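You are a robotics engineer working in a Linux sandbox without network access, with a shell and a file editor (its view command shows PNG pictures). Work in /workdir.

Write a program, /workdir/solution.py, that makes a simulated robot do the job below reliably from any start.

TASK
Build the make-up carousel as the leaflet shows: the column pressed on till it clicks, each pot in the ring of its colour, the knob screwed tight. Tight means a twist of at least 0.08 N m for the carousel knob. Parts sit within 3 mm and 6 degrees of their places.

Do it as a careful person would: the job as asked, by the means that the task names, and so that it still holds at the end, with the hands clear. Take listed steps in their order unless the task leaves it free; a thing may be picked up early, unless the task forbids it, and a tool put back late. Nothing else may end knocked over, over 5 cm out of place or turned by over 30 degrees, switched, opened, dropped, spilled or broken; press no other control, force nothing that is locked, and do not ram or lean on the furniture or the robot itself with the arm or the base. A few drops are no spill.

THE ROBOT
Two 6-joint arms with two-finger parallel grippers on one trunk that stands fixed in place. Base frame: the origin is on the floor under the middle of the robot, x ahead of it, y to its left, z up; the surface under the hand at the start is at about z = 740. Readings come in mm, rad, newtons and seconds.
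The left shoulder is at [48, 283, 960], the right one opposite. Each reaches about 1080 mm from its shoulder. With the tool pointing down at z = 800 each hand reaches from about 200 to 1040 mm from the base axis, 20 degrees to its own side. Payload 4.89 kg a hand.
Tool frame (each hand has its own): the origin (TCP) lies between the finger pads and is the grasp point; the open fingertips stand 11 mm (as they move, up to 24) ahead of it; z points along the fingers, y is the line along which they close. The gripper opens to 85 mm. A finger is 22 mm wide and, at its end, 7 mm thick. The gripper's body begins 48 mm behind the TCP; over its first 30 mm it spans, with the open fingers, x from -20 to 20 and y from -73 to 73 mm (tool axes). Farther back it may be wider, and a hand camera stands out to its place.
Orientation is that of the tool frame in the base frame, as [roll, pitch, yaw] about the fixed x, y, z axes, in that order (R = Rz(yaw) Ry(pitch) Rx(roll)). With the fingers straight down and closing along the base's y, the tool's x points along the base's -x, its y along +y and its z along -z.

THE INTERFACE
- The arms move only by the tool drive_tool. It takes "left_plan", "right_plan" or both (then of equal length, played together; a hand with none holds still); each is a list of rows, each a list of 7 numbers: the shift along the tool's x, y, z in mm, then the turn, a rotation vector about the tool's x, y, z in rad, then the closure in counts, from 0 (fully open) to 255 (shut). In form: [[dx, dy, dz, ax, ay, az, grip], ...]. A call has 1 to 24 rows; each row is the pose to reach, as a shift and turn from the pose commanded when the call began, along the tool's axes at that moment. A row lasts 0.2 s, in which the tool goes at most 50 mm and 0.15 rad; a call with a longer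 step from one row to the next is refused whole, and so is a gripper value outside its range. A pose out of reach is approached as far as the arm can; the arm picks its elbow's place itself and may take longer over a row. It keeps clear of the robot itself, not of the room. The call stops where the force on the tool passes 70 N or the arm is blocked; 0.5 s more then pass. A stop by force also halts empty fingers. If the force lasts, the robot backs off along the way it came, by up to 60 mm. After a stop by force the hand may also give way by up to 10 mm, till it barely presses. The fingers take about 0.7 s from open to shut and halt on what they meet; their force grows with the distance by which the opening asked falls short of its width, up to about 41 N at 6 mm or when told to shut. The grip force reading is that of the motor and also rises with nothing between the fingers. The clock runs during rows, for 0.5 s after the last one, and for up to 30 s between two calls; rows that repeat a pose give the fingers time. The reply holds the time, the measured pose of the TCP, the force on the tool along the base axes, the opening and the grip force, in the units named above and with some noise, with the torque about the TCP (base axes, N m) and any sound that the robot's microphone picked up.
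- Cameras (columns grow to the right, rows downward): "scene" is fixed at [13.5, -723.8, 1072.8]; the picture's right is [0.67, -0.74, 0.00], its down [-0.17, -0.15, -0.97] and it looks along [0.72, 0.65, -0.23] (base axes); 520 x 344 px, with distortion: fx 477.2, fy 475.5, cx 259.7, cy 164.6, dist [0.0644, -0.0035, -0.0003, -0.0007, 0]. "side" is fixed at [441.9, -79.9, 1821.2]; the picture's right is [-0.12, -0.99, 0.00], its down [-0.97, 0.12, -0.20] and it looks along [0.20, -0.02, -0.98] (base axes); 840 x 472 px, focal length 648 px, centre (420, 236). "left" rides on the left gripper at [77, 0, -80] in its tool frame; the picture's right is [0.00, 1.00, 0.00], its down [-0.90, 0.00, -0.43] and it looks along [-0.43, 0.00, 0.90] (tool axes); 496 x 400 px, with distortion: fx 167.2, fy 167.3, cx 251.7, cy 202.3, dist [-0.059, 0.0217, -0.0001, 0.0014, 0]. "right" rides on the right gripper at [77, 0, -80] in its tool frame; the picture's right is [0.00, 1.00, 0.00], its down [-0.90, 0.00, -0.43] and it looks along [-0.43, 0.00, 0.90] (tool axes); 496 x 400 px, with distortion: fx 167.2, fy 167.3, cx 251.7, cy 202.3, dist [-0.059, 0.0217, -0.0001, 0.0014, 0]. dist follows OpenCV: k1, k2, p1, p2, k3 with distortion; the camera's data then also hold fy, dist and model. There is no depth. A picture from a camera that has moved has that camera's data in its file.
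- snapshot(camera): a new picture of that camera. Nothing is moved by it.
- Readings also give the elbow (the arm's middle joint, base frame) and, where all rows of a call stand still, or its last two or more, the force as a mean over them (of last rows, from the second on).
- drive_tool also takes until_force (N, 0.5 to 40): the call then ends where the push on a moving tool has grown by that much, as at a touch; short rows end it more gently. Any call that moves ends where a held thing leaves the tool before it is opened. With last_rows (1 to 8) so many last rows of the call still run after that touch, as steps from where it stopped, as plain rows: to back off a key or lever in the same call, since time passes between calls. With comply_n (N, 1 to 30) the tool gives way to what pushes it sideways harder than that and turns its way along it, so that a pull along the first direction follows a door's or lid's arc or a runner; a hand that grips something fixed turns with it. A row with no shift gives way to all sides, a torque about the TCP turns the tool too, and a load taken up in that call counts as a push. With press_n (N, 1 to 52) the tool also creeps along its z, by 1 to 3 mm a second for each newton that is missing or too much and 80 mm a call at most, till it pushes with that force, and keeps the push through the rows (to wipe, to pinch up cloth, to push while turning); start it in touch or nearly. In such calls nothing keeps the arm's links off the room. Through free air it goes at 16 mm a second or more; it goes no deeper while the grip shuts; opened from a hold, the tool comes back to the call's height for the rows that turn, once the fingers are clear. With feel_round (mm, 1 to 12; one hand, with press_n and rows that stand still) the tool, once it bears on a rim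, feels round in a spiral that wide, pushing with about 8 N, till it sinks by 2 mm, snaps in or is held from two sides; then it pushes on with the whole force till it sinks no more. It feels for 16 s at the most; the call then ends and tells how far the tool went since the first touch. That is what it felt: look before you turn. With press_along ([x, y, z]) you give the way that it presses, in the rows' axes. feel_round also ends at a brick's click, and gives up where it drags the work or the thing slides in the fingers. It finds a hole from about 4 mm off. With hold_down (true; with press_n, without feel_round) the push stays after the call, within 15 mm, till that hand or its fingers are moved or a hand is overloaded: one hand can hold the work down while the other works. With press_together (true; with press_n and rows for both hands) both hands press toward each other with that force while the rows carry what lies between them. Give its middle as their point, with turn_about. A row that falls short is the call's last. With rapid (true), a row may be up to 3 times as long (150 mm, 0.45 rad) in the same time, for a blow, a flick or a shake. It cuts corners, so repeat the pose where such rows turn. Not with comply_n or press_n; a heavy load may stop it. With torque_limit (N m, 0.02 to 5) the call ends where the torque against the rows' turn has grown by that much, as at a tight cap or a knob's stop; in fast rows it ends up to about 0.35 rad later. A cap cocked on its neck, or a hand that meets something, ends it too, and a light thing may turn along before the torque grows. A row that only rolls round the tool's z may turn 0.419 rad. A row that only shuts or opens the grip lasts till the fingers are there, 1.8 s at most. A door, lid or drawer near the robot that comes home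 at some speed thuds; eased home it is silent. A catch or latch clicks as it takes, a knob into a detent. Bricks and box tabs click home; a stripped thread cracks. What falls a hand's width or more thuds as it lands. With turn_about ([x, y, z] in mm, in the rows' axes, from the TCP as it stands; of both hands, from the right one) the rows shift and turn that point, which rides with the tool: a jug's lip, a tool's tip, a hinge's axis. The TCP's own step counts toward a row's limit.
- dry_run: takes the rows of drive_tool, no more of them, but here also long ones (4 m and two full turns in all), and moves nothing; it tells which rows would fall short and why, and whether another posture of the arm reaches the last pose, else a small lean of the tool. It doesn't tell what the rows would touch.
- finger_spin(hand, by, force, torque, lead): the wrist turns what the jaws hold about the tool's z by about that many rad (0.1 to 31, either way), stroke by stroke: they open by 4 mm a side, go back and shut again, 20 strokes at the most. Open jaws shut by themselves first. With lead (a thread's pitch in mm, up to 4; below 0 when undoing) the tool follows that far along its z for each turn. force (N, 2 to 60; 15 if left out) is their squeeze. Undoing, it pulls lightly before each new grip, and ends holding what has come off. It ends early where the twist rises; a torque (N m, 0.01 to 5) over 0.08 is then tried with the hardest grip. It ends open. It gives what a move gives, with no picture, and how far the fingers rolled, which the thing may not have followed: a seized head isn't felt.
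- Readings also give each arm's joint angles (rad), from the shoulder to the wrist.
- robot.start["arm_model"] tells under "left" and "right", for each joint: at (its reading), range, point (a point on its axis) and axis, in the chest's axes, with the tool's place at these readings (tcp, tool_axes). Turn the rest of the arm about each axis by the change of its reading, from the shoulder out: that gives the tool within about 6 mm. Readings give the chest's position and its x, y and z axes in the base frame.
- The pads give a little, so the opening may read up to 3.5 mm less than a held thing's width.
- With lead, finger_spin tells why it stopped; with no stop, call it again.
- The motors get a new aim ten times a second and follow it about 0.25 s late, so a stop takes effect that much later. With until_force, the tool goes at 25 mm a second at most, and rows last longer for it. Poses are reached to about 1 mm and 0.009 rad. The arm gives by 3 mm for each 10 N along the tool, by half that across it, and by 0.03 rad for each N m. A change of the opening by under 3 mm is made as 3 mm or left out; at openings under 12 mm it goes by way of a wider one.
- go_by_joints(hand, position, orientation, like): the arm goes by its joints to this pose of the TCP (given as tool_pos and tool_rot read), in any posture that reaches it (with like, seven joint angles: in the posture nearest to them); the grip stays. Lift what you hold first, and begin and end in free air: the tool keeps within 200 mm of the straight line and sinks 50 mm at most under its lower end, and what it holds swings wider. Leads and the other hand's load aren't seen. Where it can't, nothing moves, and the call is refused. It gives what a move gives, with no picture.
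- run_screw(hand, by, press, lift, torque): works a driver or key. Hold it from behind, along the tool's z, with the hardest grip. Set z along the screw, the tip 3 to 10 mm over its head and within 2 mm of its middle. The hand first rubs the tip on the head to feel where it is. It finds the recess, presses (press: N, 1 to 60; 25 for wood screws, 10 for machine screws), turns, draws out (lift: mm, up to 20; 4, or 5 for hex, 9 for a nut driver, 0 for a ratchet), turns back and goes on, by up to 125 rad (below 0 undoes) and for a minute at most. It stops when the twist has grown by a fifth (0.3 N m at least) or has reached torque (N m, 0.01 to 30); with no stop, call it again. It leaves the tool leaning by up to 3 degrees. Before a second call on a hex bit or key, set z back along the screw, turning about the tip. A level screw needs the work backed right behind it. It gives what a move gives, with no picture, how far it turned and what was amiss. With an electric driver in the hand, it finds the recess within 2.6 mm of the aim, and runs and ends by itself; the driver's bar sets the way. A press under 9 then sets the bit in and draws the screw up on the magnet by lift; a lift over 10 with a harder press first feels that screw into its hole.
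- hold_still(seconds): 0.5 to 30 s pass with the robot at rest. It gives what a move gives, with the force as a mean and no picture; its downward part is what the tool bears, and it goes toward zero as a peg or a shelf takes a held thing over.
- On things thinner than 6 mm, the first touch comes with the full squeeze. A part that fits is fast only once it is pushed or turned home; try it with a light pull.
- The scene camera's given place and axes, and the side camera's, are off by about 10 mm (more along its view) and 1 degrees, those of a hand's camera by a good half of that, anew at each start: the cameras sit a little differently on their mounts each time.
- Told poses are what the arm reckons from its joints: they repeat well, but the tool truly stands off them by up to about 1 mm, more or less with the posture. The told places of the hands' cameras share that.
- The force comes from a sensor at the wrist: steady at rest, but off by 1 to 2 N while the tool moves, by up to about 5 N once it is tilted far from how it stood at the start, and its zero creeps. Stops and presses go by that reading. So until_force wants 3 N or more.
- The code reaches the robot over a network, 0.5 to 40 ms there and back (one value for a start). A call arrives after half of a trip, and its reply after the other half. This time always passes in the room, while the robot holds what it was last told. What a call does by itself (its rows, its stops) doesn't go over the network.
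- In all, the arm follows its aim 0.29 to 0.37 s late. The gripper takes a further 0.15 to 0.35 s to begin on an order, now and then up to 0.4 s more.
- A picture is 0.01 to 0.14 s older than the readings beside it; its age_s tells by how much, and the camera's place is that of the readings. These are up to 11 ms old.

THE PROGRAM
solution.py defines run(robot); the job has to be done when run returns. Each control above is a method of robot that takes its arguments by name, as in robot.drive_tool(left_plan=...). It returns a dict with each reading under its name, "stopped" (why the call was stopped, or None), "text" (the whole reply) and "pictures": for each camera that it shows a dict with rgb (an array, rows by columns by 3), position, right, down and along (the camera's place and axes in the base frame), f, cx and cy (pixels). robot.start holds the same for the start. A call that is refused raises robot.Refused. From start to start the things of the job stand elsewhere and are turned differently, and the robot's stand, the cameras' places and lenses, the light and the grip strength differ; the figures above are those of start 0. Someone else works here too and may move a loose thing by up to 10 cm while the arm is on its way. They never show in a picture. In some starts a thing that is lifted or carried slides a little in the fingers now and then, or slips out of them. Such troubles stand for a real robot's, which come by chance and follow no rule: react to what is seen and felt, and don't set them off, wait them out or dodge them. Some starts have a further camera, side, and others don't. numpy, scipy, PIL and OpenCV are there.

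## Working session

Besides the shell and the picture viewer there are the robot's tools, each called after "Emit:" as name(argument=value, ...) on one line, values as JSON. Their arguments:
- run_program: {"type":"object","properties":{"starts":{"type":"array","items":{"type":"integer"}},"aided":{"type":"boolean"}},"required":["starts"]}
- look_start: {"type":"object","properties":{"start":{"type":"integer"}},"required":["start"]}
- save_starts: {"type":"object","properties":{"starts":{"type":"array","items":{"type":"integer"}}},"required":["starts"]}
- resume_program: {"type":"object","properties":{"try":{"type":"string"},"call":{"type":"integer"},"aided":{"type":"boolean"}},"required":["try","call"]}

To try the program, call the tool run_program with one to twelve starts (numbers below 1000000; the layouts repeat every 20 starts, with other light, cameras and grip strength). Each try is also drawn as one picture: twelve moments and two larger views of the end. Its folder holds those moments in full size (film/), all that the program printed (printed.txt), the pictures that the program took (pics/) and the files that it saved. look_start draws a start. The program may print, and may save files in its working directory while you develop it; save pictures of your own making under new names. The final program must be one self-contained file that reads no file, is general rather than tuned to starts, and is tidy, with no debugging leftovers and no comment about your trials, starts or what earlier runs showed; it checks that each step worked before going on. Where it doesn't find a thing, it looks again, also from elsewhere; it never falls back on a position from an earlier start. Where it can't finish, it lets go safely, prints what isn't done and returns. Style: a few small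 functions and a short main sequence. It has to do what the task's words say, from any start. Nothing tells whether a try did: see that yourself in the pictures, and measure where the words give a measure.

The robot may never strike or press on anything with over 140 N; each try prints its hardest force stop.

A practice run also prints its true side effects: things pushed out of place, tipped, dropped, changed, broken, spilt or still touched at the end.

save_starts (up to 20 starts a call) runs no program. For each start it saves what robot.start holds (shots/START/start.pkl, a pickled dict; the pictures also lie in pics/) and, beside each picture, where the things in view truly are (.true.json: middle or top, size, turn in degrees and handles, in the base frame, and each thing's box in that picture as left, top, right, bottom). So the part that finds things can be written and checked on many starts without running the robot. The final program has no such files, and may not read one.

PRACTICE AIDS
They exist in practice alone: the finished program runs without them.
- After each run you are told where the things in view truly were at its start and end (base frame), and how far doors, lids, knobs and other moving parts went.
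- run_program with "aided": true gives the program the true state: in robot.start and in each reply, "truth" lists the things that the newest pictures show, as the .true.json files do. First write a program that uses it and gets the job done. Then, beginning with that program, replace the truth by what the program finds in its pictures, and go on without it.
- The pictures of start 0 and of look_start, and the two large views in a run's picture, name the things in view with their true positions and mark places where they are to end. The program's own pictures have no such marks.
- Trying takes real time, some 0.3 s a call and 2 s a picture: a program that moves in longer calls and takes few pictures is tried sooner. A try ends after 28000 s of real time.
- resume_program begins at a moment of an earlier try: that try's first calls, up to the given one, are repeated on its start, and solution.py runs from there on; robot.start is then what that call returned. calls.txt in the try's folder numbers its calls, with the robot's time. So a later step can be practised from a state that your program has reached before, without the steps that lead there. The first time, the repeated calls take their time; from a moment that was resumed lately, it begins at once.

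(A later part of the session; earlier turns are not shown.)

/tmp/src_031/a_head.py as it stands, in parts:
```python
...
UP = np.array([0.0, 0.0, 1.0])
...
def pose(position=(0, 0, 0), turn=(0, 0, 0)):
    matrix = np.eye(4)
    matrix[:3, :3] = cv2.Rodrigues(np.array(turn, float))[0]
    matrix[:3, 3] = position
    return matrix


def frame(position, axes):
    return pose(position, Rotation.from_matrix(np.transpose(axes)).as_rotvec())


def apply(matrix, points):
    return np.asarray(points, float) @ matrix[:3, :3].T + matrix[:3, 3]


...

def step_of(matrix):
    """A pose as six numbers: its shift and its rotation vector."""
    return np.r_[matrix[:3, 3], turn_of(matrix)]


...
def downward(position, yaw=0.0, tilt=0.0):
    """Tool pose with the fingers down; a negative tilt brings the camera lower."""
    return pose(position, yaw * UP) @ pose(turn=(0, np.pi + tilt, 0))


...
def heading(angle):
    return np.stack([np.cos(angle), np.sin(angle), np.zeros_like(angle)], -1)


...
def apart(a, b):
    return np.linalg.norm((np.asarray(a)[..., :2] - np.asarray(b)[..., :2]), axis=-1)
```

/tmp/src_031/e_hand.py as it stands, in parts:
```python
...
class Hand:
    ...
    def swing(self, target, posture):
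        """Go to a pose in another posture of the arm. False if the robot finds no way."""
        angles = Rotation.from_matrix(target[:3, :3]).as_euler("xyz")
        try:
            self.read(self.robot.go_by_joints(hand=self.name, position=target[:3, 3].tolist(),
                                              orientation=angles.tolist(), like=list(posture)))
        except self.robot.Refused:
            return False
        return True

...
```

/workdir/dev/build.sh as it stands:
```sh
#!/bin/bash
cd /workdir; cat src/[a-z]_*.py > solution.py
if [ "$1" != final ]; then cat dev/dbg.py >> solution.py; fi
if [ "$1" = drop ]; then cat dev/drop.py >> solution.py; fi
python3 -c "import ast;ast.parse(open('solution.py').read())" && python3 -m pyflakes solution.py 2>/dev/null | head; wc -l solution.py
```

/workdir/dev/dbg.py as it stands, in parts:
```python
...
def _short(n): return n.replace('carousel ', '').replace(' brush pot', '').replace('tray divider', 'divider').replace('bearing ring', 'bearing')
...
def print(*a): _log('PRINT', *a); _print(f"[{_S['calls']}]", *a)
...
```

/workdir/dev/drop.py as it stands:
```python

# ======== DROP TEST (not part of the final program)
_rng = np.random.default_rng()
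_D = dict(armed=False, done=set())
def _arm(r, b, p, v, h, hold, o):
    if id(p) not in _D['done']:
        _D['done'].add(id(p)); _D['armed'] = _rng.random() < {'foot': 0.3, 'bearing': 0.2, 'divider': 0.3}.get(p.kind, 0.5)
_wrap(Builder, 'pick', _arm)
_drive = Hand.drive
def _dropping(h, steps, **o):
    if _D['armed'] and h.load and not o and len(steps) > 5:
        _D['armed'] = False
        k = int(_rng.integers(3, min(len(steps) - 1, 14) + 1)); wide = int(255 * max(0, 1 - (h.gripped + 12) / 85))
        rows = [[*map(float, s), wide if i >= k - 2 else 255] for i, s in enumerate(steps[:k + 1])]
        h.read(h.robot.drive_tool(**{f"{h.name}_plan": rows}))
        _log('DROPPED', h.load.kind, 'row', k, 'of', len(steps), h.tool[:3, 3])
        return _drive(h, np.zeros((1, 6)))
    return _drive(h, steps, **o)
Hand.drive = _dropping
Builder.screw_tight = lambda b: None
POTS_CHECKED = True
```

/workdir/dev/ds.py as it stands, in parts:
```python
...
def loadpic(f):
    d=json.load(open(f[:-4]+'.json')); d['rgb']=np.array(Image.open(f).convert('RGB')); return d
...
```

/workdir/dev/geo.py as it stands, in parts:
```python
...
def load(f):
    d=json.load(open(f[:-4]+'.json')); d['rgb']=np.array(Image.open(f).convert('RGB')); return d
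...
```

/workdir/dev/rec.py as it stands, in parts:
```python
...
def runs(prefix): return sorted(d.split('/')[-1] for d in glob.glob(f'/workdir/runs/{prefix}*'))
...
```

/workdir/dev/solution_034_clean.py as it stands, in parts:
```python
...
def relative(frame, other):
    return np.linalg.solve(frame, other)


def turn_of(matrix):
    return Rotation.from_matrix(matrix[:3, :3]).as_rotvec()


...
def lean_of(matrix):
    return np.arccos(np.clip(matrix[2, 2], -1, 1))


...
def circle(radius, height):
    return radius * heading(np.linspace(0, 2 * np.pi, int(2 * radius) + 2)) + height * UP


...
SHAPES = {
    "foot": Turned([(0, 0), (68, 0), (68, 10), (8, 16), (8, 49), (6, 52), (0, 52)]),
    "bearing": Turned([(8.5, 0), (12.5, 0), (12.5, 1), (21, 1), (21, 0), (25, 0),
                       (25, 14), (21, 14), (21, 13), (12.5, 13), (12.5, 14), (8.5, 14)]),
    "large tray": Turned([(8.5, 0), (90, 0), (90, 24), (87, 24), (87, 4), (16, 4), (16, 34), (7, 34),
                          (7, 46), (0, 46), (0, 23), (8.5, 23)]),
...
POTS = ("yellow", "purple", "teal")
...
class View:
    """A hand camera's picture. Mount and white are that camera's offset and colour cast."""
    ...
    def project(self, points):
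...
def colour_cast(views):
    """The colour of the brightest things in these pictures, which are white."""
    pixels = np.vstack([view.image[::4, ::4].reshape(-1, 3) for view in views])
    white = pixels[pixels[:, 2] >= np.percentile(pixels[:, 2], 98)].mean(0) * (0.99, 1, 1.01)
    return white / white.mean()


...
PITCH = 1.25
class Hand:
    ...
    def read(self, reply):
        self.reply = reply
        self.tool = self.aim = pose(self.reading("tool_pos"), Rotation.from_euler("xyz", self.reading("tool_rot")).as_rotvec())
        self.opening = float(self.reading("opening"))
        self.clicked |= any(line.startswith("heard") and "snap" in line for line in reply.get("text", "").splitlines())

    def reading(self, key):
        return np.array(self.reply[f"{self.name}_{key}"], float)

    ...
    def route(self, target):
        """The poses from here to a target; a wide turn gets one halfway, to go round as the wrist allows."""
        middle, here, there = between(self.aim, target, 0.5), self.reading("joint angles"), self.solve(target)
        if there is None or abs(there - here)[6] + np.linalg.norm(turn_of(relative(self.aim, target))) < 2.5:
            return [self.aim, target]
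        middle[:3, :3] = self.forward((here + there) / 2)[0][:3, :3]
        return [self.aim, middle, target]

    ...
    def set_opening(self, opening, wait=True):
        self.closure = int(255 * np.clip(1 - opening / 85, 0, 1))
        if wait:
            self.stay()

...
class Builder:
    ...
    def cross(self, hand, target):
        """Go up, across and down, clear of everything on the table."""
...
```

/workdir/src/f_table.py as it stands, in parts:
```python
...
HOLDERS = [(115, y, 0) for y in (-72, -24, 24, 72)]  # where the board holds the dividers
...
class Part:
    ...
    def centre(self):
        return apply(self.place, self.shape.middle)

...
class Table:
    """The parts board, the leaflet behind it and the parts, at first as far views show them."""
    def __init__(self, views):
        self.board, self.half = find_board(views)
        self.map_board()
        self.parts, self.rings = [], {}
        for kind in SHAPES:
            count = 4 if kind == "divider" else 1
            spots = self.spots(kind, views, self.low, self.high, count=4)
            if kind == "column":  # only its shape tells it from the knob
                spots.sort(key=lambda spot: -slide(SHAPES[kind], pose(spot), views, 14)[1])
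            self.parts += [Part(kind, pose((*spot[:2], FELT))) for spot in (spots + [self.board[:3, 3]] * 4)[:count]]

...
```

Emit:
resume_program(try="runs/033_start314", call=402, aided=true)

```text
start 314: the program ran to its end; ended at 895 s after 25 calls; force stops 0; side effects: spin column is still touched; picture: runs/038_start314/film.png
truly, at the start (base frame, mm): carousel foot middle [569.0, -114.0, 774.0], turned -106.0 degrees; bearing ring middle [552.0, 37.0, 755.0], turned -88.0 degrees; large carousel tray middle [708.0, 164.0, 771.0], turned 5.0 degrees; tray divider middle [785.0, -32.0, 771.0], turned 2.0 degrees; tray divider middle [786.0, -80.0, 771.0], turned 2.0 degrees; tray divider middle [788.0, -128.0, 771.0], turned 2.0 degrees; tray divider middle [790.0, -176.0, 771.0], turned 2.0 degrees; small carousel tray middle [741.0, -331.0, 773.0], turned -88.0 degrees; teal brush pot middle [533.0, -281.0, 765.0], turned -94.0 degrees; purple brush pot middle [651.0, -449.0, 772.0], turned 158.0 degrees; yellow brush pot middle [509.0, -384.0, 765.0], turned 92.0 degrees; carousel column middle [549.0, 112.0, 817.0], turned -88.0 degrees; carousel knob middle [550.0, 242.0, 763.0], turned 49.0 degrees; carousel parts board middle [672.0, -108.0, 750.0], turned -88.0 degrees
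truly, at the end (base frame, mm): carousel foot middle [578.0, -96.0, 774.0], turned -106.0 degrees; large carousel tray middle [578.0, -96.0, 801.0], turned 4.0 degrees; tray divider middle [575.0, -43.0, 805.0], turned -86.0 degrees; tray divider middle [631.0, -93.0, 805.0], turned 4.0 degrees; tray divider middle [526.0, -99.0, 805.0], turned 4.0 degrees; small carousel tray middle [578.0, -96.0, 912.0], turned -85.0 degrees; teal brush pot middle [534.0, -100.0, 908.0], turned -89.0 degrees; purple brush pot middle [604.0, -132.0, 915.0], turned 117.0 degrees; yellow brush pot middle [597.0, -56.0, 911.0], turned 160.0 degrees; carousel column middle [578.0, -96.0, 881.0], turned -85.0 degrees; carousel knob middle [578.0, -96.0, 957.0], turned 29.0 degrees; carousel parts board middle [672.0, -108.0, 750.0], turned -88.0 degrees; carousel leaflet middle [970.0, -110.0, 873.0], turned -90.0 degrees
[403] before tea -89.0/0 pur 116.0/0 yel 160.0/0 sma -86.0/0 col -85.0/0 kno 52.0/0 F [ 1.7 -0.1  0.6] 47.9 27.7 45.5
[405] idle tea -89.0/0 pur 116.0/0 yel 160.0/0 sma -86.0/0 col -85.0/0 kno 52.0/0 F [ 1.6 -0.3  0.5] 47.9 27.7 45.7
[407] shut tea -89.0/0 pur 116.0/0 yel 160.0/0 sma -86.0/0 col -85.0/0 kno 52.0/0 F [ 1.9 -0.2  0.5] 31.6 27.7 46.0
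[409] held tea -89.0/0 pur 116.0/0 yel 160.0/0 sma -86.0/0 col -85.0/0 kno 52.0/0 F [1.7 0.  0.8] 31.6 27.7 45.6
[411] turned tea -89.0/0 pur 116.0/0 yel 160.0/0 sma -86.0/0 col -85.0/0 kno -5.0/0 F [2.1 0.  0.3] 31.6 27.7 45.7
[413] opened tea -89.0/0 pur 116.0/0 yel 160.0/0 sma -86.0/0 col -85.0/0 kno -4.0/0 F [ 1.9 -0.4  0.3] 40.0 27.7 45.7
[415] back tea -89.0/0 pur 116.0/0 yel 160.0/0 sma -86.0/0 col -85.0/0 kno -4.0/0 F [ 2.1 -0.3  0.6] 40.0 27.7 46.3
[417] stroke 20 tea -89.0/0 pur 116.0/0 yel 160.0/0 sma -86.0/0 col -85.0/0 kno -119.0/0 F [ 1.4 -1.   0.5] 45.9 27.7 45.5
[419] stroke 20 tea -89.0/0 pur 116.0/0 yel 160.0/0 sma -86.0/0 col -85.0/0 kno 127.0/0 F [ 1.7 -0.3  0.5] 45.9 27.7 45.5
[421] stroke 20 tea -89.0/0 pur 116.0/0 yel 160.0/0 sma -86.0/0 col -85.0/0 kno 12.0/0 F [ 1.8 -0.7  0.4] 45.6 27.7 45.6
[423] stroke 6 tea -89.0/0 pur 117.0/0 yel 160.0/0 sma -86.0/0 col -85.0/0 kno -102.0/0 F [ 1.4 -0.6  1. ] 45.6 27.7 45.8
[425] stroke 6 tea -89.0/0 pur 117.0/0 yel 160.0/0 sma -85.0/0 col -85.0/0 kno 144.0/0 F [ 2.1 -1.   0.5] 45.6 27.7 46.0
[427] stroke 6 tea -89.0/0 pur 117.0/0 yel 160.0/0 sma -85.0/0 col -85.0/0 kno 29.0/0 F [ 1.8 -1.   0.4] 46.8 27.7 46.0
```

```bash
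cd /workdir; cat > dev/x_jolt.py <<'E'
def go(b):
    hand,helper=b.hands
    def peek(tag):
        r=b.robot.snapshot(camera='scene'); tt={_short(t['name']):t for t in r.get('truth') or []}
        helper.read(hand.reply)
        print(tag,' '.join('%s %s/%s'%(k[:3],tt[k]['yaw'],tt[k]['tilt']) for k in ('teal','purple','yellow','small tray','knob') if k in tt),'tool',hand.tool[:3,3],'lean %.1f'%(180-np.degrees(lean_of(hand.tool))),hand.reading('joint angles'),hand.opening)
        return max(tt[k]['tilt'] for k in POTS if k in tt)>20
    helper.closure=255; hand.set_opening(48,wait=False)
    start=hand.aim; peek('before')
    for by in (10,10):
        hand.read(b.robot.finger_spin(hand=hand.name, by=by, force=20, torque=0.15, lead=PITCH))
        if peek('spun %d'%by): break
        hand.set_opening(hand.opening, wait=False); print('route',[np.degrees(np.linalg.norm(turn_of(relative(hand.aim,p)))).round() for p in hand.route(start)],[p[:3,3] for p in hand.route(start)])
        hand.go(*hand.route(start)[1:])
        if peek('back'): break
E
python3 dev/mkresume.py 033_start314 402 dev/x_jolt.py before
```

```text
1597 solution.py
```

Emit:
resume_program(try="runs/033_start314", call=402, aided=true)

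```text
start 314: the program ran to its end; ended at 849 s after 9 calls; force stops 0; side effects: spin column is still touched; picture: runs/039_start314/film.png
truly, at the start (base frame, mm): carousel foot middle [569.0, -114.0, 774.0], turned -106.0 degrees; bearing ring middle [552.0, 37.0, 755.0], turned -88.0 degrees; large carousel tray middle [708.0, 164.0, 771.0], turned 5.0 degrees; tray divider middle [785.0, -32.0, 771.0], turned 2.0 degrees; tray divider middle [786.0, -80.0, 771.0], turned 2.0 degrees; tray divider middle [788.0, -128.0, 771.0], turned 2.0 degrees; tray divider middle [790.0, -176.0, 771.0], turned 2.0 degrees; small carousel tray middle [741.0, -331.0, 773.0], turned -88.0 degrees; teal brush pot middle [533.0, -281.0, 765.0], turned -94.0 degrees; purple brush pot middle [651.0, -449.0, 772.0], turned 158.0 degrees; yellow brush pot middle [509.0, -384.0, 765.0], turned 92.0 degrees; carousel column middle [549.0, 112.0, 817.0], turned -88.0 degrees; carousel knob middle [550.0, 242.0, 763.0], turned 49.0 degrees; carousel parts board middle [672.0, -108.0, 750.0], turned -88.0 degrees
truly, at the end (base frame, mm): carousel foot middle [578.0, -96.0, 774.0], turned -106.0 degrees; large carousel tray middle [578.0, -96.0, 801.0], turned 4.0 degrees; tray divider middle [575.0, -43.0, 805.0], turned -86.0 degrees; tray divider middle [631.0, -93.0, 805.0], turned 3.0 degrees; tray divider middle [526.0, -99.0, 805.0], turned 4.0 degrees; small carousel tray middle [578.0, -96.0, 912.0], turned -86.0 degrees; teal brush pot middle [534.0, -99.0, 908.0], turned -89.0 degrees; purple brush pot middle [604.0, -132.0, 915.0], turned 117.0 degrees; yellow brush pot middle [597.0, -56.0, 911.0], turned 160.0 degrees; carousel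 column middle [578.0, -96.0, 881.0], turned -85.0 degrees; carousel knob middle [578.0, -96.0, 956.0], turned -13.0 degrees; carousel parts board middle [672.0, -108.0, 750.0], turned -88.0 degrees; carousel leaflet middle [970.0, -110.0, 873.0], turned -90.0 degrees
[403] before tea -89.0/0 pur 116.0/0 yel 160.0/0 sma -86.0/0 kno 52.0/0 tool [577.9 -96.6 975.2] lean 0.1 [0.6 0.6 0.  1.2 1.8 1.6 0.6] 47.9
[405] spun 10 tea -89.0/0 pur 116.0/0 yel 160.0/0 sma -86.0/0 kno -160.0/0 tool [577.9 -96.5 973.6] lean 0.4 [0.6 0.6 0.  1.2 1.8 1.6 0. ] 45.6
[405] route [np.float64(0.0), np.float64(32.0)] [array([577.9, -96.5, 973.6]), array([577.9, -96.6, 975.2])]
[407] back tea -89.0/0 pur 116.0/0 yel 160.0/0 sma -86.0/0 kno -160.0/0 tool [578.2 -96.9 974.9] lean 0.2 [0.6 0.6 0.  1.2 1.8 1.6 0.6] 45.6
[409] spun 10 tea -89.0/0 pur 117.0/0 yel 160.0/0 sma -86.0/0 kno -13.0/0 tool [577.8 -96.8 974.2] lean 0.7 [0.6 0.6 0.  1.2 1.8 1.6 0. ] 45.6
[409] route [np.float64(0.0), np.float64(33.0)] [array([577.8, -96.8, 974.2]), array([577.9, -96.6, 975.2])]
[411] back tea -89.0/0 pur 117.0/0 yel 160.0/0 sma -86.0/0 kno -13.0/0 tool [577.7 -96.8 975. ] lean 0.4 [0.6 0.6 0.  1.2 1.8 1.6 0.6] 45.6
```

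```bash
cd /workdir; ls runs/037_start314/pics | head -20; python3 - <<'E'
import glob,json,numpy as np,cv2
from PIL import Image
d='/workdir/runs/037_start314/'
F=sorted(glob.glob(d+'pics/*.png'))
def pick(n): return [f for f in F if n in f and '/000' not in f][0]
a=np.array(Image.open(pick('scene')).convert('RGB')); c=json.load(open(pick('scene')[:-4]+'.json'))
p=np.array([578,-96,890.])-c['position']; u,v=(c['f']*p@np.array(c[k])/(p@np.array(c['along']))+c[o] for k,o in (('right','cx'),('down','cy')))
u,v=int(u),int(v); a=cv2.resize(a[max(v-70,0):v+70,max(u-90,0):u+70],None,fx=5,fy=5,interpolation=cv2.INTER_CUBIC)
ims=[a]+[cv2.resize(np.array(Image.open(pick(n)).convert('RGB')),(620,500)) for n in ('left','right')]
h=max(i.shape[0] for i in ims); W=np.hstack([np.pad(i,((0,h-i.shape[0]),(0,0),(0,0))) for i in ims])
Image.fromarray((255*(W/255.)**0.7).astype(np.uint8)).save('/workdir/v.png')
E
```

```text
453_scene.json
453_scene.png
454_left.json
454_left.png
455_right.json
455_right.png
457_scene.json
457_scene.png
459_scene.json
459_scene.png
461_scene.json
461_scene.png
463_scene.json
463_scene.png
465_scene.json
465_scene.png
467_scene.json
467_scene.png
468_left.json
468_left.png
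```

View /workdir/v.png

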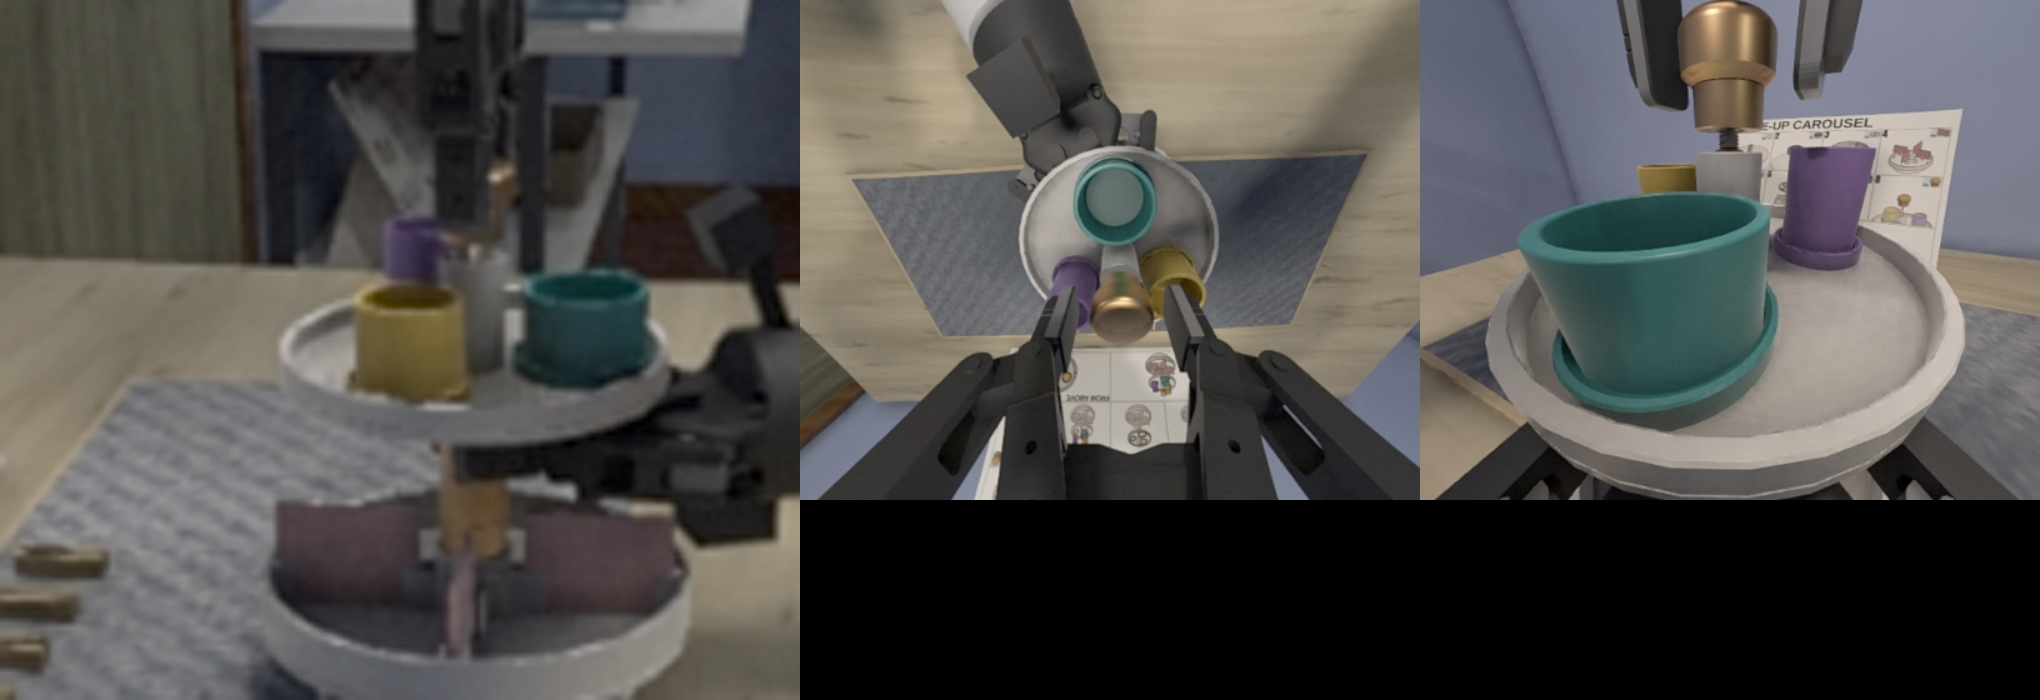

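```bash
cd /workdir; cat > /tmp/p.py <<'E'
import sys,glob,json,numpy as np
d=glob.glob('/workdir/runs/'+sys.argv[1]+'*')[0]
calls=[l.split() for l in open(d+'/calls.txt') if l[0].isdigit()]
snaps=[c for c in calls if c[-1]=='snapshot']
F=[f for f in sorted(glob.glob(d+'/pics/*.json'),key=lambda f:int(f.split('/')[-1].split('_')[0])) if '/000_' not in f]
out=[]
for c,f in zip(snaps,F):
    if int(sys.argv[2])<=int(c[0])<=int(sys.argv[3]):
        j=json.load(open(f)); out.append('%s%s(%.0f,%.0f,%.0f)'%(c[0],f.split('_')[-1][0],*j['position']))
print(' '.join(out))
E
python3 /tmp/p.py 034_start328 340 410; echo; python3 /tmp/p.py 034_start329 50 520
```

```text
341r(607,56,1074) 343r(477,-13,1074) 346l(387,376,995) 348l(518,446,995) 350l(389,516,995) 353l(389,380,994) 355l(519,451,994) 357l(390,521,995) 359l(350,465,831) 369l(568,425,994) 371l(699,495,994) 373l(569,565,994) 375l(527,482,827) 385l(570,429,995) 387l(700,499,995) 389l(570,569,995) 391l(477,-13,1074) 393l(607,57,1074) 395l(477,126,1074) 397l(587,500,886) 410l(478,-14,1100)

51l(635,3,1005) 54r(537,10,995) 56r(667,-60,995) 58r(537,-130,995) 60r(556,-60,917) 70r(536,44,994) 72r(666,-26,995) 74r(535,-96,994) 76r(419,-24,994) 78r(549,-95,995) 80r(419,-164,995) 82r(535,43,959) 84r(666,-26,960) 86r(536,-96,960) 88r(438,-94,872) 98r(536,43,959) 100r(667,-27,959) 102r(536,-97,960) 105l(628,194,994) 107l(759,264,995) 109l(629,334,994) 111l(536,-97,960) 113l(666,-26,960) 115l(535,43,959) 117l(648,261,908) 127l(536,-97,959) 129l(666,-26,959) 131l(535,44,959) 134r(691,-62,996) 136r(821,-132,996) 138r(692,-202,996) 140r(536,44,960) 142r(666,-26,960) 144r(535,-95,960) 146r(711,-132,911) 156r(536,44,960) 158r(665,-25,960) 160r(536,-96,959) 162r(242,-584,994) 164r(371,-652,993) 166r(241,-722,994) 168r(241,-582,994) 170r(371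,-651,994) 172r(240,-721,994) 175l(462,290,1079) 177l(692,290,1079) 179l(691,-1,1080) 181l(461,-0,1079) 184r(463,-370,1080) 186r(693,-370,1079) 188r(692,-80,1079) 190r(462,-80,1079) 192r(241,-581,994) 194r(372,-650,993) 196r(242,-722,994) 198r(690,82,994) 200r(767,-16,995) 202r(690,-58,994) 204r(711,12,912) 214r(536,44,959) 216r(666,-27,959) 218r(536,-96,959) 220r(241,-582,994) 222r(372,-652,994) 224r(241,-722,995) 226r(241,-582,994) 228r(371,-652,994) 230r(241,-722,995) 233l(462,290,1080) 235l(692,289,1079) 237l(692,-1,1079) 239l(462,0,1079) 242r(464,-370,1079) 244r(693,-371,1079) 246r(694,-80,1080) 248r(464,-80,1079) 250r(242,-581,994) 252r(372,-652,993) 254r(241,-721,994) 256r(693,-16,993) 258r(809,-92,993) 260r(692,-154,994) 262r(712,-84,911) 272r(536,44,959) 274r(666,-26,960) 276r(536,-96,960) 278r(240,-582,993) 280r(370,-651,993) 282r(241,-722,994) 284r(240,-582,994) 286r(371,-651,994) 288r(241,-721,994) 291l(462,290,1080) 293l(692,290,1080) 295l(692,-0,1079) 297l(462,-0,1080) 300r(462,-370,1079) 302r(692,-369,1079) 304r(691,-79,1079) 306r(462,-80,1078) 308r(240,-582,994) 310r(370,-652,994) 312r(240,-722,994) 315r(693,33,996) 317r(782,-56,995) 319r(693,-107,996) 321r(712,-36,912) 331r(536,44,959) 333r(666,-25,960) 335r(536,-95,959) 338l(459,92,1002) 340l(589,162,995) 342l(460,232,1001) 344l(535,-96,959) 346l(666,-25,959) 348l(535,44,960) 350l(482,164,1004) 363l(536,-97,1074) 365l(666,-26,1073) 367l(536,44,1074) 370r(606,-288,994) 372r(736,-358,994) 374r(606,-428,994) 376r(536,44,1074) 378r(666,-26,1075) 380r(536,-96,1075) 382r(626,-361,914) 393r(536,44,1074) 395r(666,-27,1074) 397r(536,-96,1075) 399r(374,-272,995) 401r(504,-342,994) 403r(374,-412,995) 405r(392,-346,892) 410r(582,-135,1073) 416r(536,45,1075) 418r(666,-25,1074) 420r(536,-96,1075) 422r(533,-98,1066) 424r(662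,-169,994) 426r(533,-238,995) 428r(608,-240,911) 434r(549,61,1047) 440r(536,45,1074) 442r(666,-26,1075) 444r(536,-95,1075) 446r(406,-153,995) 448r(537,-224,995) 450r(406,-294,995) 452r(394,-220,866) 454r(405,-152,995) 456r(536,-222,995) 458r(405,-292,995) 460r(327,-172,994) 462r(457,-241,994) 464r(327,-311,994) 466r(536,46,1074) 468r(666,-25,1074) 470r(536,-95,1074) 472r(347,-242,884) 477r(600,-27,1066) 483r(536,45,1074) 485r(666,-26,1074) 487r(536,-96,1074) 490l(420,192,994) 492l(551,263,994) 494l(421,332,994) 496l(536,-95,1075) 498l(666,-26,1075) 500l(537,44,1074) 502l(444,266,894) 515l(535,-95,1099) 517l(666,-25,1100) 519l(536,44,1101)
```

View /workdir/runs/034_start329/film.png

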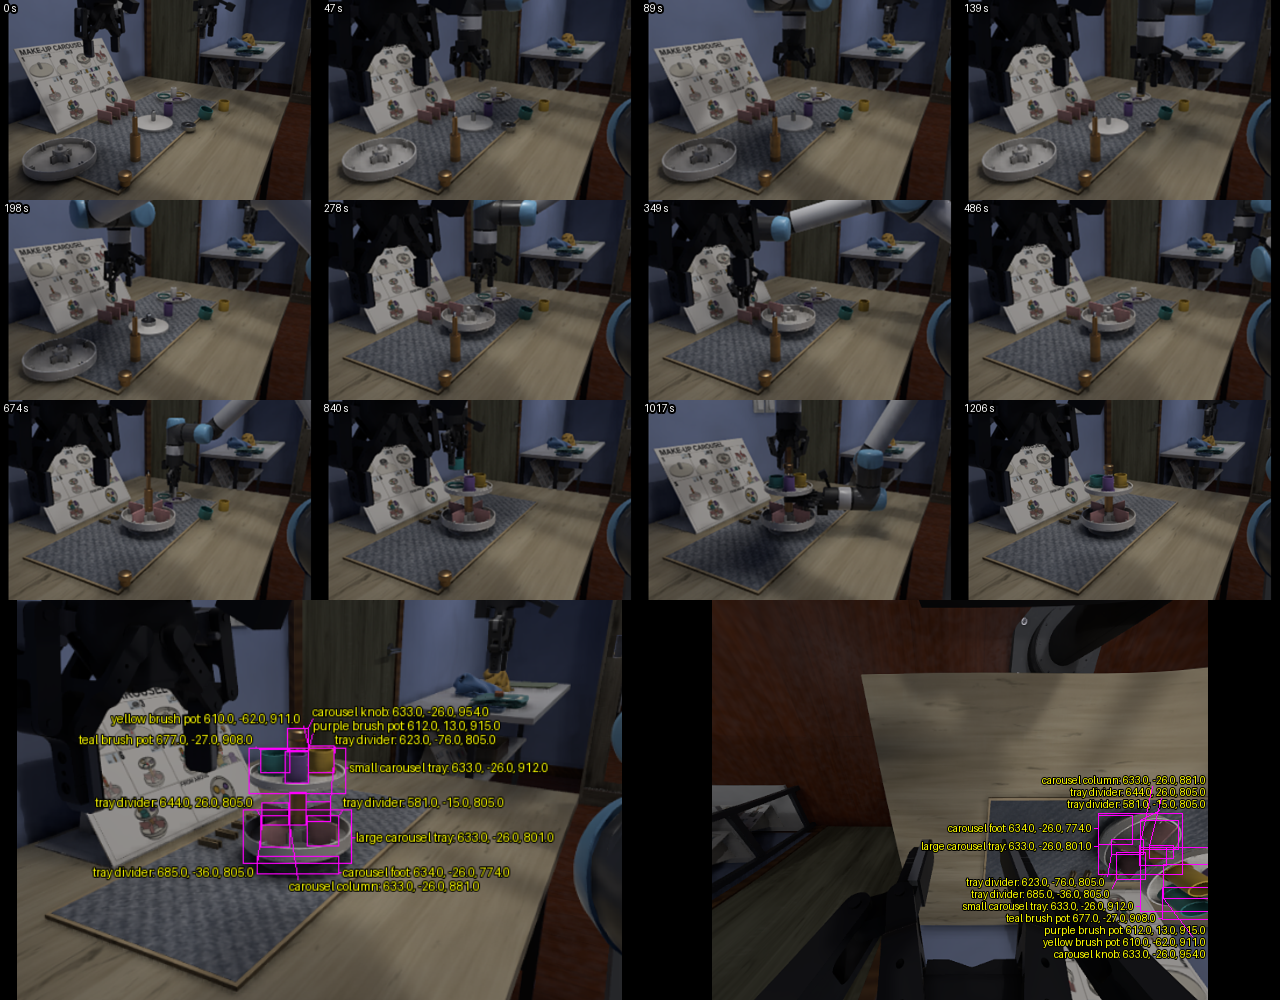

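```bash
cd /workdir; cat > /tmp/t10.py <<'E'
exec(open('/workdir/dev/rec.py').read())
def survey(run):
    d=glob.glob(f'/workdir/runs/{run}*')[0]
    F=[f for f in sorted(glob.glob(d+'/pics/*.png'),key=lambda f:int(f.split('/')[-1].split('_')[0])) if '/000_' not in f][:8]
    views=[]
    for part in (F[:4],F[4:]):
        white=np.ones(3); own=[]
        for f in part:
            p=loadpic(f); own.append(View(p,np.zeros(6),white,downward(np.array(p['position'])+(77,0,-80)),85))
        white[:]=colour_cast(own); views+=own
    return views
for run in sum([runs(a) for a in sys.argv[1:]],[]):
    views=survey(run); T=Table(views); H=apply(T.board,HOLDERS)
    D=np.array([p.centre for p in T.parts if p.kind=='divider'])
    print(run,[round(float(apart(h,D).min())) for h in H], ' '.join('%s %.0f,%.0f'%(p.kind[:3],*p.centre[:2]) for p in T.parts if p.kind!='divider'))
    if run=='034_start329':
        v=views[4]; im=np.ascontiguousarray(v.rgb); u=v.project(np.array([340,-652,779.])); cv2.circle(im,tuple(int(x) for x in u),10,(0,255,0),1); Image.fromarray(im).resize((744,600)).save('/workdir/v.png')
E
python3 /tmp/t10.py 034_start329
python3 - <<'E'
def sub(f,a,b):
    s=open(f).read(); assert s.count(a)==1,(f,a,s.count(a)); open(f,'w').write(s.replace(a,b))
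sub('src/a_head.py','''def step_of(matrix):''','''def angles_of(matrix):
    """Roll, pitch and yaw of a pose."""
    yaw = np.arctan2(matrix[1, 0], matrix[0, 0])
    rest = pose(turn=-yaw * UP) @ matrix
    return np.array([np.arctan2(-rest[1, 2], rest[1, 1]), np.arctan2(-rest[2, 0], rest[0, 0]), yaw])


def step_of(matrix):''')
sub('src/e_hand.py','''        angles = Rotation.from_matrix(target[:3, :3]).as_euler("xyz")
''','')
sub('src/e_hand.py','orientation=angles.tolist()','orientation=angles_of(target).tolist()')
sub('src/f_table.py','''        for kind in SHAPES:
            count = 4 if kind == "divider" else 1
            spots = self.spots(kind, views, self.low, self.high, count=4)
''','''        holders = apply(self.board, HOLDERS)[:, :2]
        for kind in SHAPES:
            count, low, high = (4, holders.min(0) - 120, holders.max(0) + 120) if kind == "divider" else (1, self.low, self.high)
            spots = self.spots(kind, views, low, high, count=4)
''')
E
echo after; python3 /tmp/t10.py 031 033 034; python3 - <<'E'
exec(open('/workdir/dev/lab.py').read())
worst=0
for m in [pose(turn=r) for r in Rotation.random(500).as_rotvec()]+[frame((0,0,0),[UP,np.cross(heading(a),UP),heading(a)]) for a in np.arange(0,6.3,0.05)]+[downward((0,0,0),a) for a in np.arange(-3,3,.5)]:
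    worst=max(worst,abs(Rotation.from_euler('xyz',angles_of(m)).as_matrix()-m[:3,:3]).max())
print('euler worst',worst)
E
```

```text
034_start329 [2, 47, 2, 1] foo 640,-60 bea 523,-95 lar 731,265 col 560,162 sma 713,-359 yel 478,-345 pur 636,-169 tea 512,-224 kno 522,264
after
031_start300 [4, 5, 5, 2] foo 643,-39 bea 517,-45 lar 750,235 col 553,160 sma 741,-358 yel 543,-435 pur 630,-174 tea 507,-249 kno 443,205
031_start301 [5, 4, 5, 3] foo 604,-61 bea 559,92 lar 729,220 col 556,166 sma 666,-300 yel 468,-435 pur 654,-461 tea 534,-244 kno 389,220
031_start302 [2, 1, 2, 2] foo 632,-194 bea 749,-172 lar 814,171 col 658,71 sma 832,-443 yel 672,-538 pur 631,-377 tea 671,-311 kno 537,168
031_start303 [2, 1, 3, 3] foo 596,-178 bea 551,2 lar 735,115 col 564,63 sma 738,-389 yel 500,-482 pur 570,-304 tea 689,-536 kno 534,175
031_start304 [2, 2, 1, 1] foo 606,-89 bea 590,82 lar 795,183 col 614,157 sma 782,-299 yel 639,-425 pur 573,-265 tea 662,-242 kno 559,274
031_start305 [1, 0, 1, 2] foo 538,-83 bea 551,86 lar 707,176 col 548,161 sma 686,-406 yel 498,-422 pur 612,-255 tea 521,-227 kno 447,247
031_start306 [2, 1, 4, 3] foo 598,-88 bea 505,144 lar 657,235 col 504,217 sma 664,-307 yel 487,-327 pur 432,-144 tea 466,-225 kno 522,353
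031_start307 [4, 3, 4, 5] foo 469,-112 bea 511,13 lar 688,111 col 512,97 sma 694,-376 yel 529,-482 pur 587,-198 tea 484,-283 kno 382,149
031_start308 [3, 3, 2, 1] foo 576,56 bea 516,173 lar 644,386 col 514,265 sma 677,-197 yel 411,-228 pur 493,-194 tea 514,-78 kno 484,450
031_start309 [2, 2, 1, 0] foo 637,-61 bea 519,-95 lar 729,262 col 558,162 sma 706,-356 yel 475,-341 pur 632,-168 tea 506,-223 kno 520,260
033_start310 [2, 2, 3, 3] foo 679,-61 bea 673,-179 lar 759,250 col 600,160 sma 806,-305 yel 626,-437 pur 649,-258 tea 552,-166 kno 575,212
033_start311 [2, 4, 4, 4] foo 696,-45 bea 561,26 lar 780,217 col 606,215 sma 781,-323 yel 465,-281 pur 671,-160 tea 569,-176 kno 511,264
033_start312 [1, 3, 9, 4] foo 613,-12 bea 648,105 lar 711,286 col 568,182 sma 746,-283 yel 580,-377 pur 575,-263 tea 547,-195 kno 530,300
033_start313 [4, 3, 2, 2] foo 485,-62 bea 508,90 lar 665,233 col 507,158 sma 714,-277 yel 596,-409 pur 567,-288 tea 524,-209 kno 481,352
033_start314 [2, 2, 2, 2] foo 568,-116 bea 549,37 lar 708,164 col 545,116 sma 741,-333 yel 507,-389 pur 651,-453 tea 534,-283 kno 545,243
033_start315 [4, 4, 3, 3] foo 552,-22 bea 563,138 lar 729,253 col 561,211 sma 757,-287 yel 618,-321 pur 568,-240 tea 580,-166 kno 456,289
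033_start316 [4, 10, 4, 4] foo 734,-168 bea 784,-388 lar 815,100 col 659,54 sma 833,-391 yel 702,-424 pur 811,-522 tea 669,-335 kno 638,103
033_start317 [3, 2, 3, 1] foo 684,-64 bea 669,104 lar 841,219 col 669,178 sma 833,-334 yel 623,-354 pur 672,-275 tea 612,-203 kno 574,338
033_start318 [3, 2, 1, 1] foo 576,-66 bea 531,82 lar 718,174 col 562,163 sma 734,-282 yel 593,-436 pur 547,-289 tea 592,-228 kno 579,267
033_start319 [2, 2, 1, 2] foo 502,-111 bea 554,14 lar 691,191 col 525,132 sma 691,-380 yel 344,-405 pur 540,-329 tea 487,-264 kno 487,185
034_start320 [2, 1, 1, 1] foo 644,-42 bea 516,-49 lar 752,236 col 555,162 sma 736,-366 yel 537,-442 pur 628,-179 tea 503,-257 kno 443,204
034_start321 [1, 4, 2, 3] foo 601,-62 bea 556,88 lar 724,214 col 554,160 sma 665,-297 yel 469,-427 pur 654,-455 tea 532,-242 kno 384,218
034_start322 [6, 5, 4, 2] foo 632,-196 bea 748,-173 lar 814,170 col 660,71 sma 830,-443 yel 673,-540 pur 632,-381 tea 671,-313 kno 540,168
034_start323 [2, 1, 2, 2] foo 589,-170 bea 543,9 lar 728,122 col 557,70 sma 731,-380 yel 493,-471 pur 565,-297 tea 681,-525 kno 527,183
034_start324 [1, 2, 2, 0] foo 605,-84 bea 585,84 lar 791,185 col 610,158 sma 782,-293 yel 639,-418 pur 573,-258 tea 661,-237 kno 554,277
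034_start325 [5, 4, 5, 6] foo 541,-84 bea 557,86 lar 712,175 col 553,163 sma 687,-412 yel 499,-429 pur 612,-260 tea 522,-230 kno 452,247
034_start326 [1, 1, 1, 2] foo 597,-91 bea 505,136 lar 656,229 col 502,208 sma 665,-307 yel 487,-329 pur 431,-148 tea 466,-227 kno 520,346
034_start327 [3, 5, 6, 5] foo 472,-113 bea 513,13 lar 688,111 col 515,95 sma 697,-381 yel 532,-489 pur 589,-200 tea 486,-286 kno 385,150
034_start328 [2, 1, 1, 2] foo 572,51 bea 513,167 lar 640,383 col 508,258 sma 672,-206 yel 404,-237 pur 487,-201 tea 509,-84 kno 480,445
034_start329 [2, 2, 1, 1] foo 640,-60 bea 523,-95 lar 731,265 col 560,162 sma 713,-359 yel 478,-345 pur 636,-169 tea 512,-224 kno 522,264
euler worst 9.992007221626409e-16
```

View /workdir/v.png

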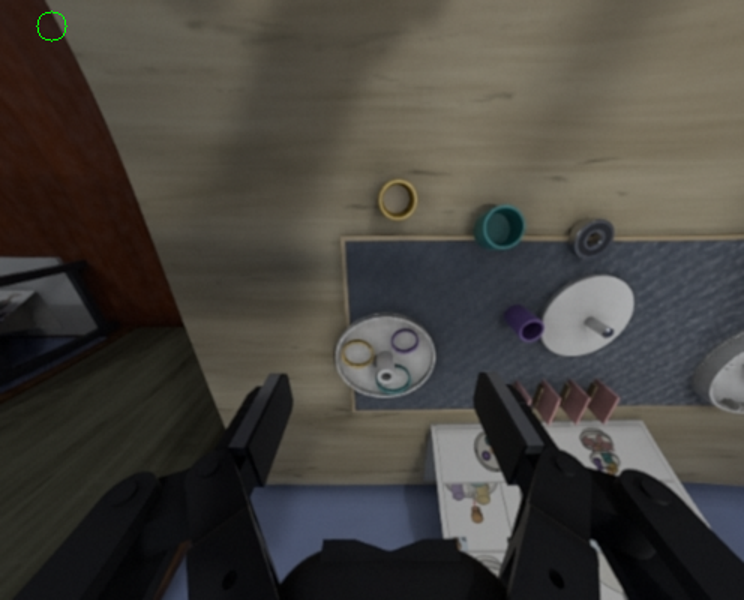

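```bash
cd /workdir && cat dev/build.sh && dev/build.sh final && wc solution.py && python3 -c "import ast;ast.parse(open('solution.py').read())" && grep -nE "open\(|imwrite|imsave|\.save\(|pickle|truth|DEBUG|debug|np\.load|json|import " solution.py; diff <(cat dev/solution_034_clean.py) solution.py
```

```text
#!/bin/bash
cd /workdir; cat src/[a-z]_*.py > solution.py
if [ "$1" != final ]; then cat dev/dbg.py >> solution.py; fi
if [ "$1" = drop ]; then cat dev/drop.py >> solution.py; fi
python3 -c "import ast;ast.parse(open('solution.py').read())" && python3 -m pyflakes solution.py 2>/dev/null | head; wc -l solution.py
1521 solution.py
 1521  9534 78736 solution.py
6:import functools
7:import itertools
9:import cv2
10:import numpy as np
11:from scipy.optimize import least_squares
12:from scipy.spatial.transform import Rotation
47a48,54
> def angles_of(matrix):
>     """Roll, pitch and yaw of a pose."""
>     yaw = np.arctan2(matrix[1, 0], matrix[0, 0])
>     rest = pose(turn=-yaw * UP) @ matrix
>     return np.array([np.arctan2(-rest[1, 2], rest[1, 1]), np.arctan2(-rest[2, 0], rest[0, 0]), yaw])
> 
> 
758d764
<         angles = Rotation.from_matrix(target[:3, :3]).as_euler("xyz")
761c767
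<                                               orientation=angles.tolist(), like=list(posture)))
---
>                                               orientation=angles_of(target).tolist(), like=list(posture)))
899a906
>         holders = apply(self.board, HOLDERS)[:, :2]
901,902c908,909
<             count = 4 if kind == "divider" else 1
<             spots = self.spots(kind, views, self.low, self.high, count=4)
---
>             count, low, high = (4, holders.min(0) - 120, holders.max(0) + 120) if kind == "divider" else (1, self.low, self.high)
>             spots = self.spots(kind, views, low, high, count=4)
```

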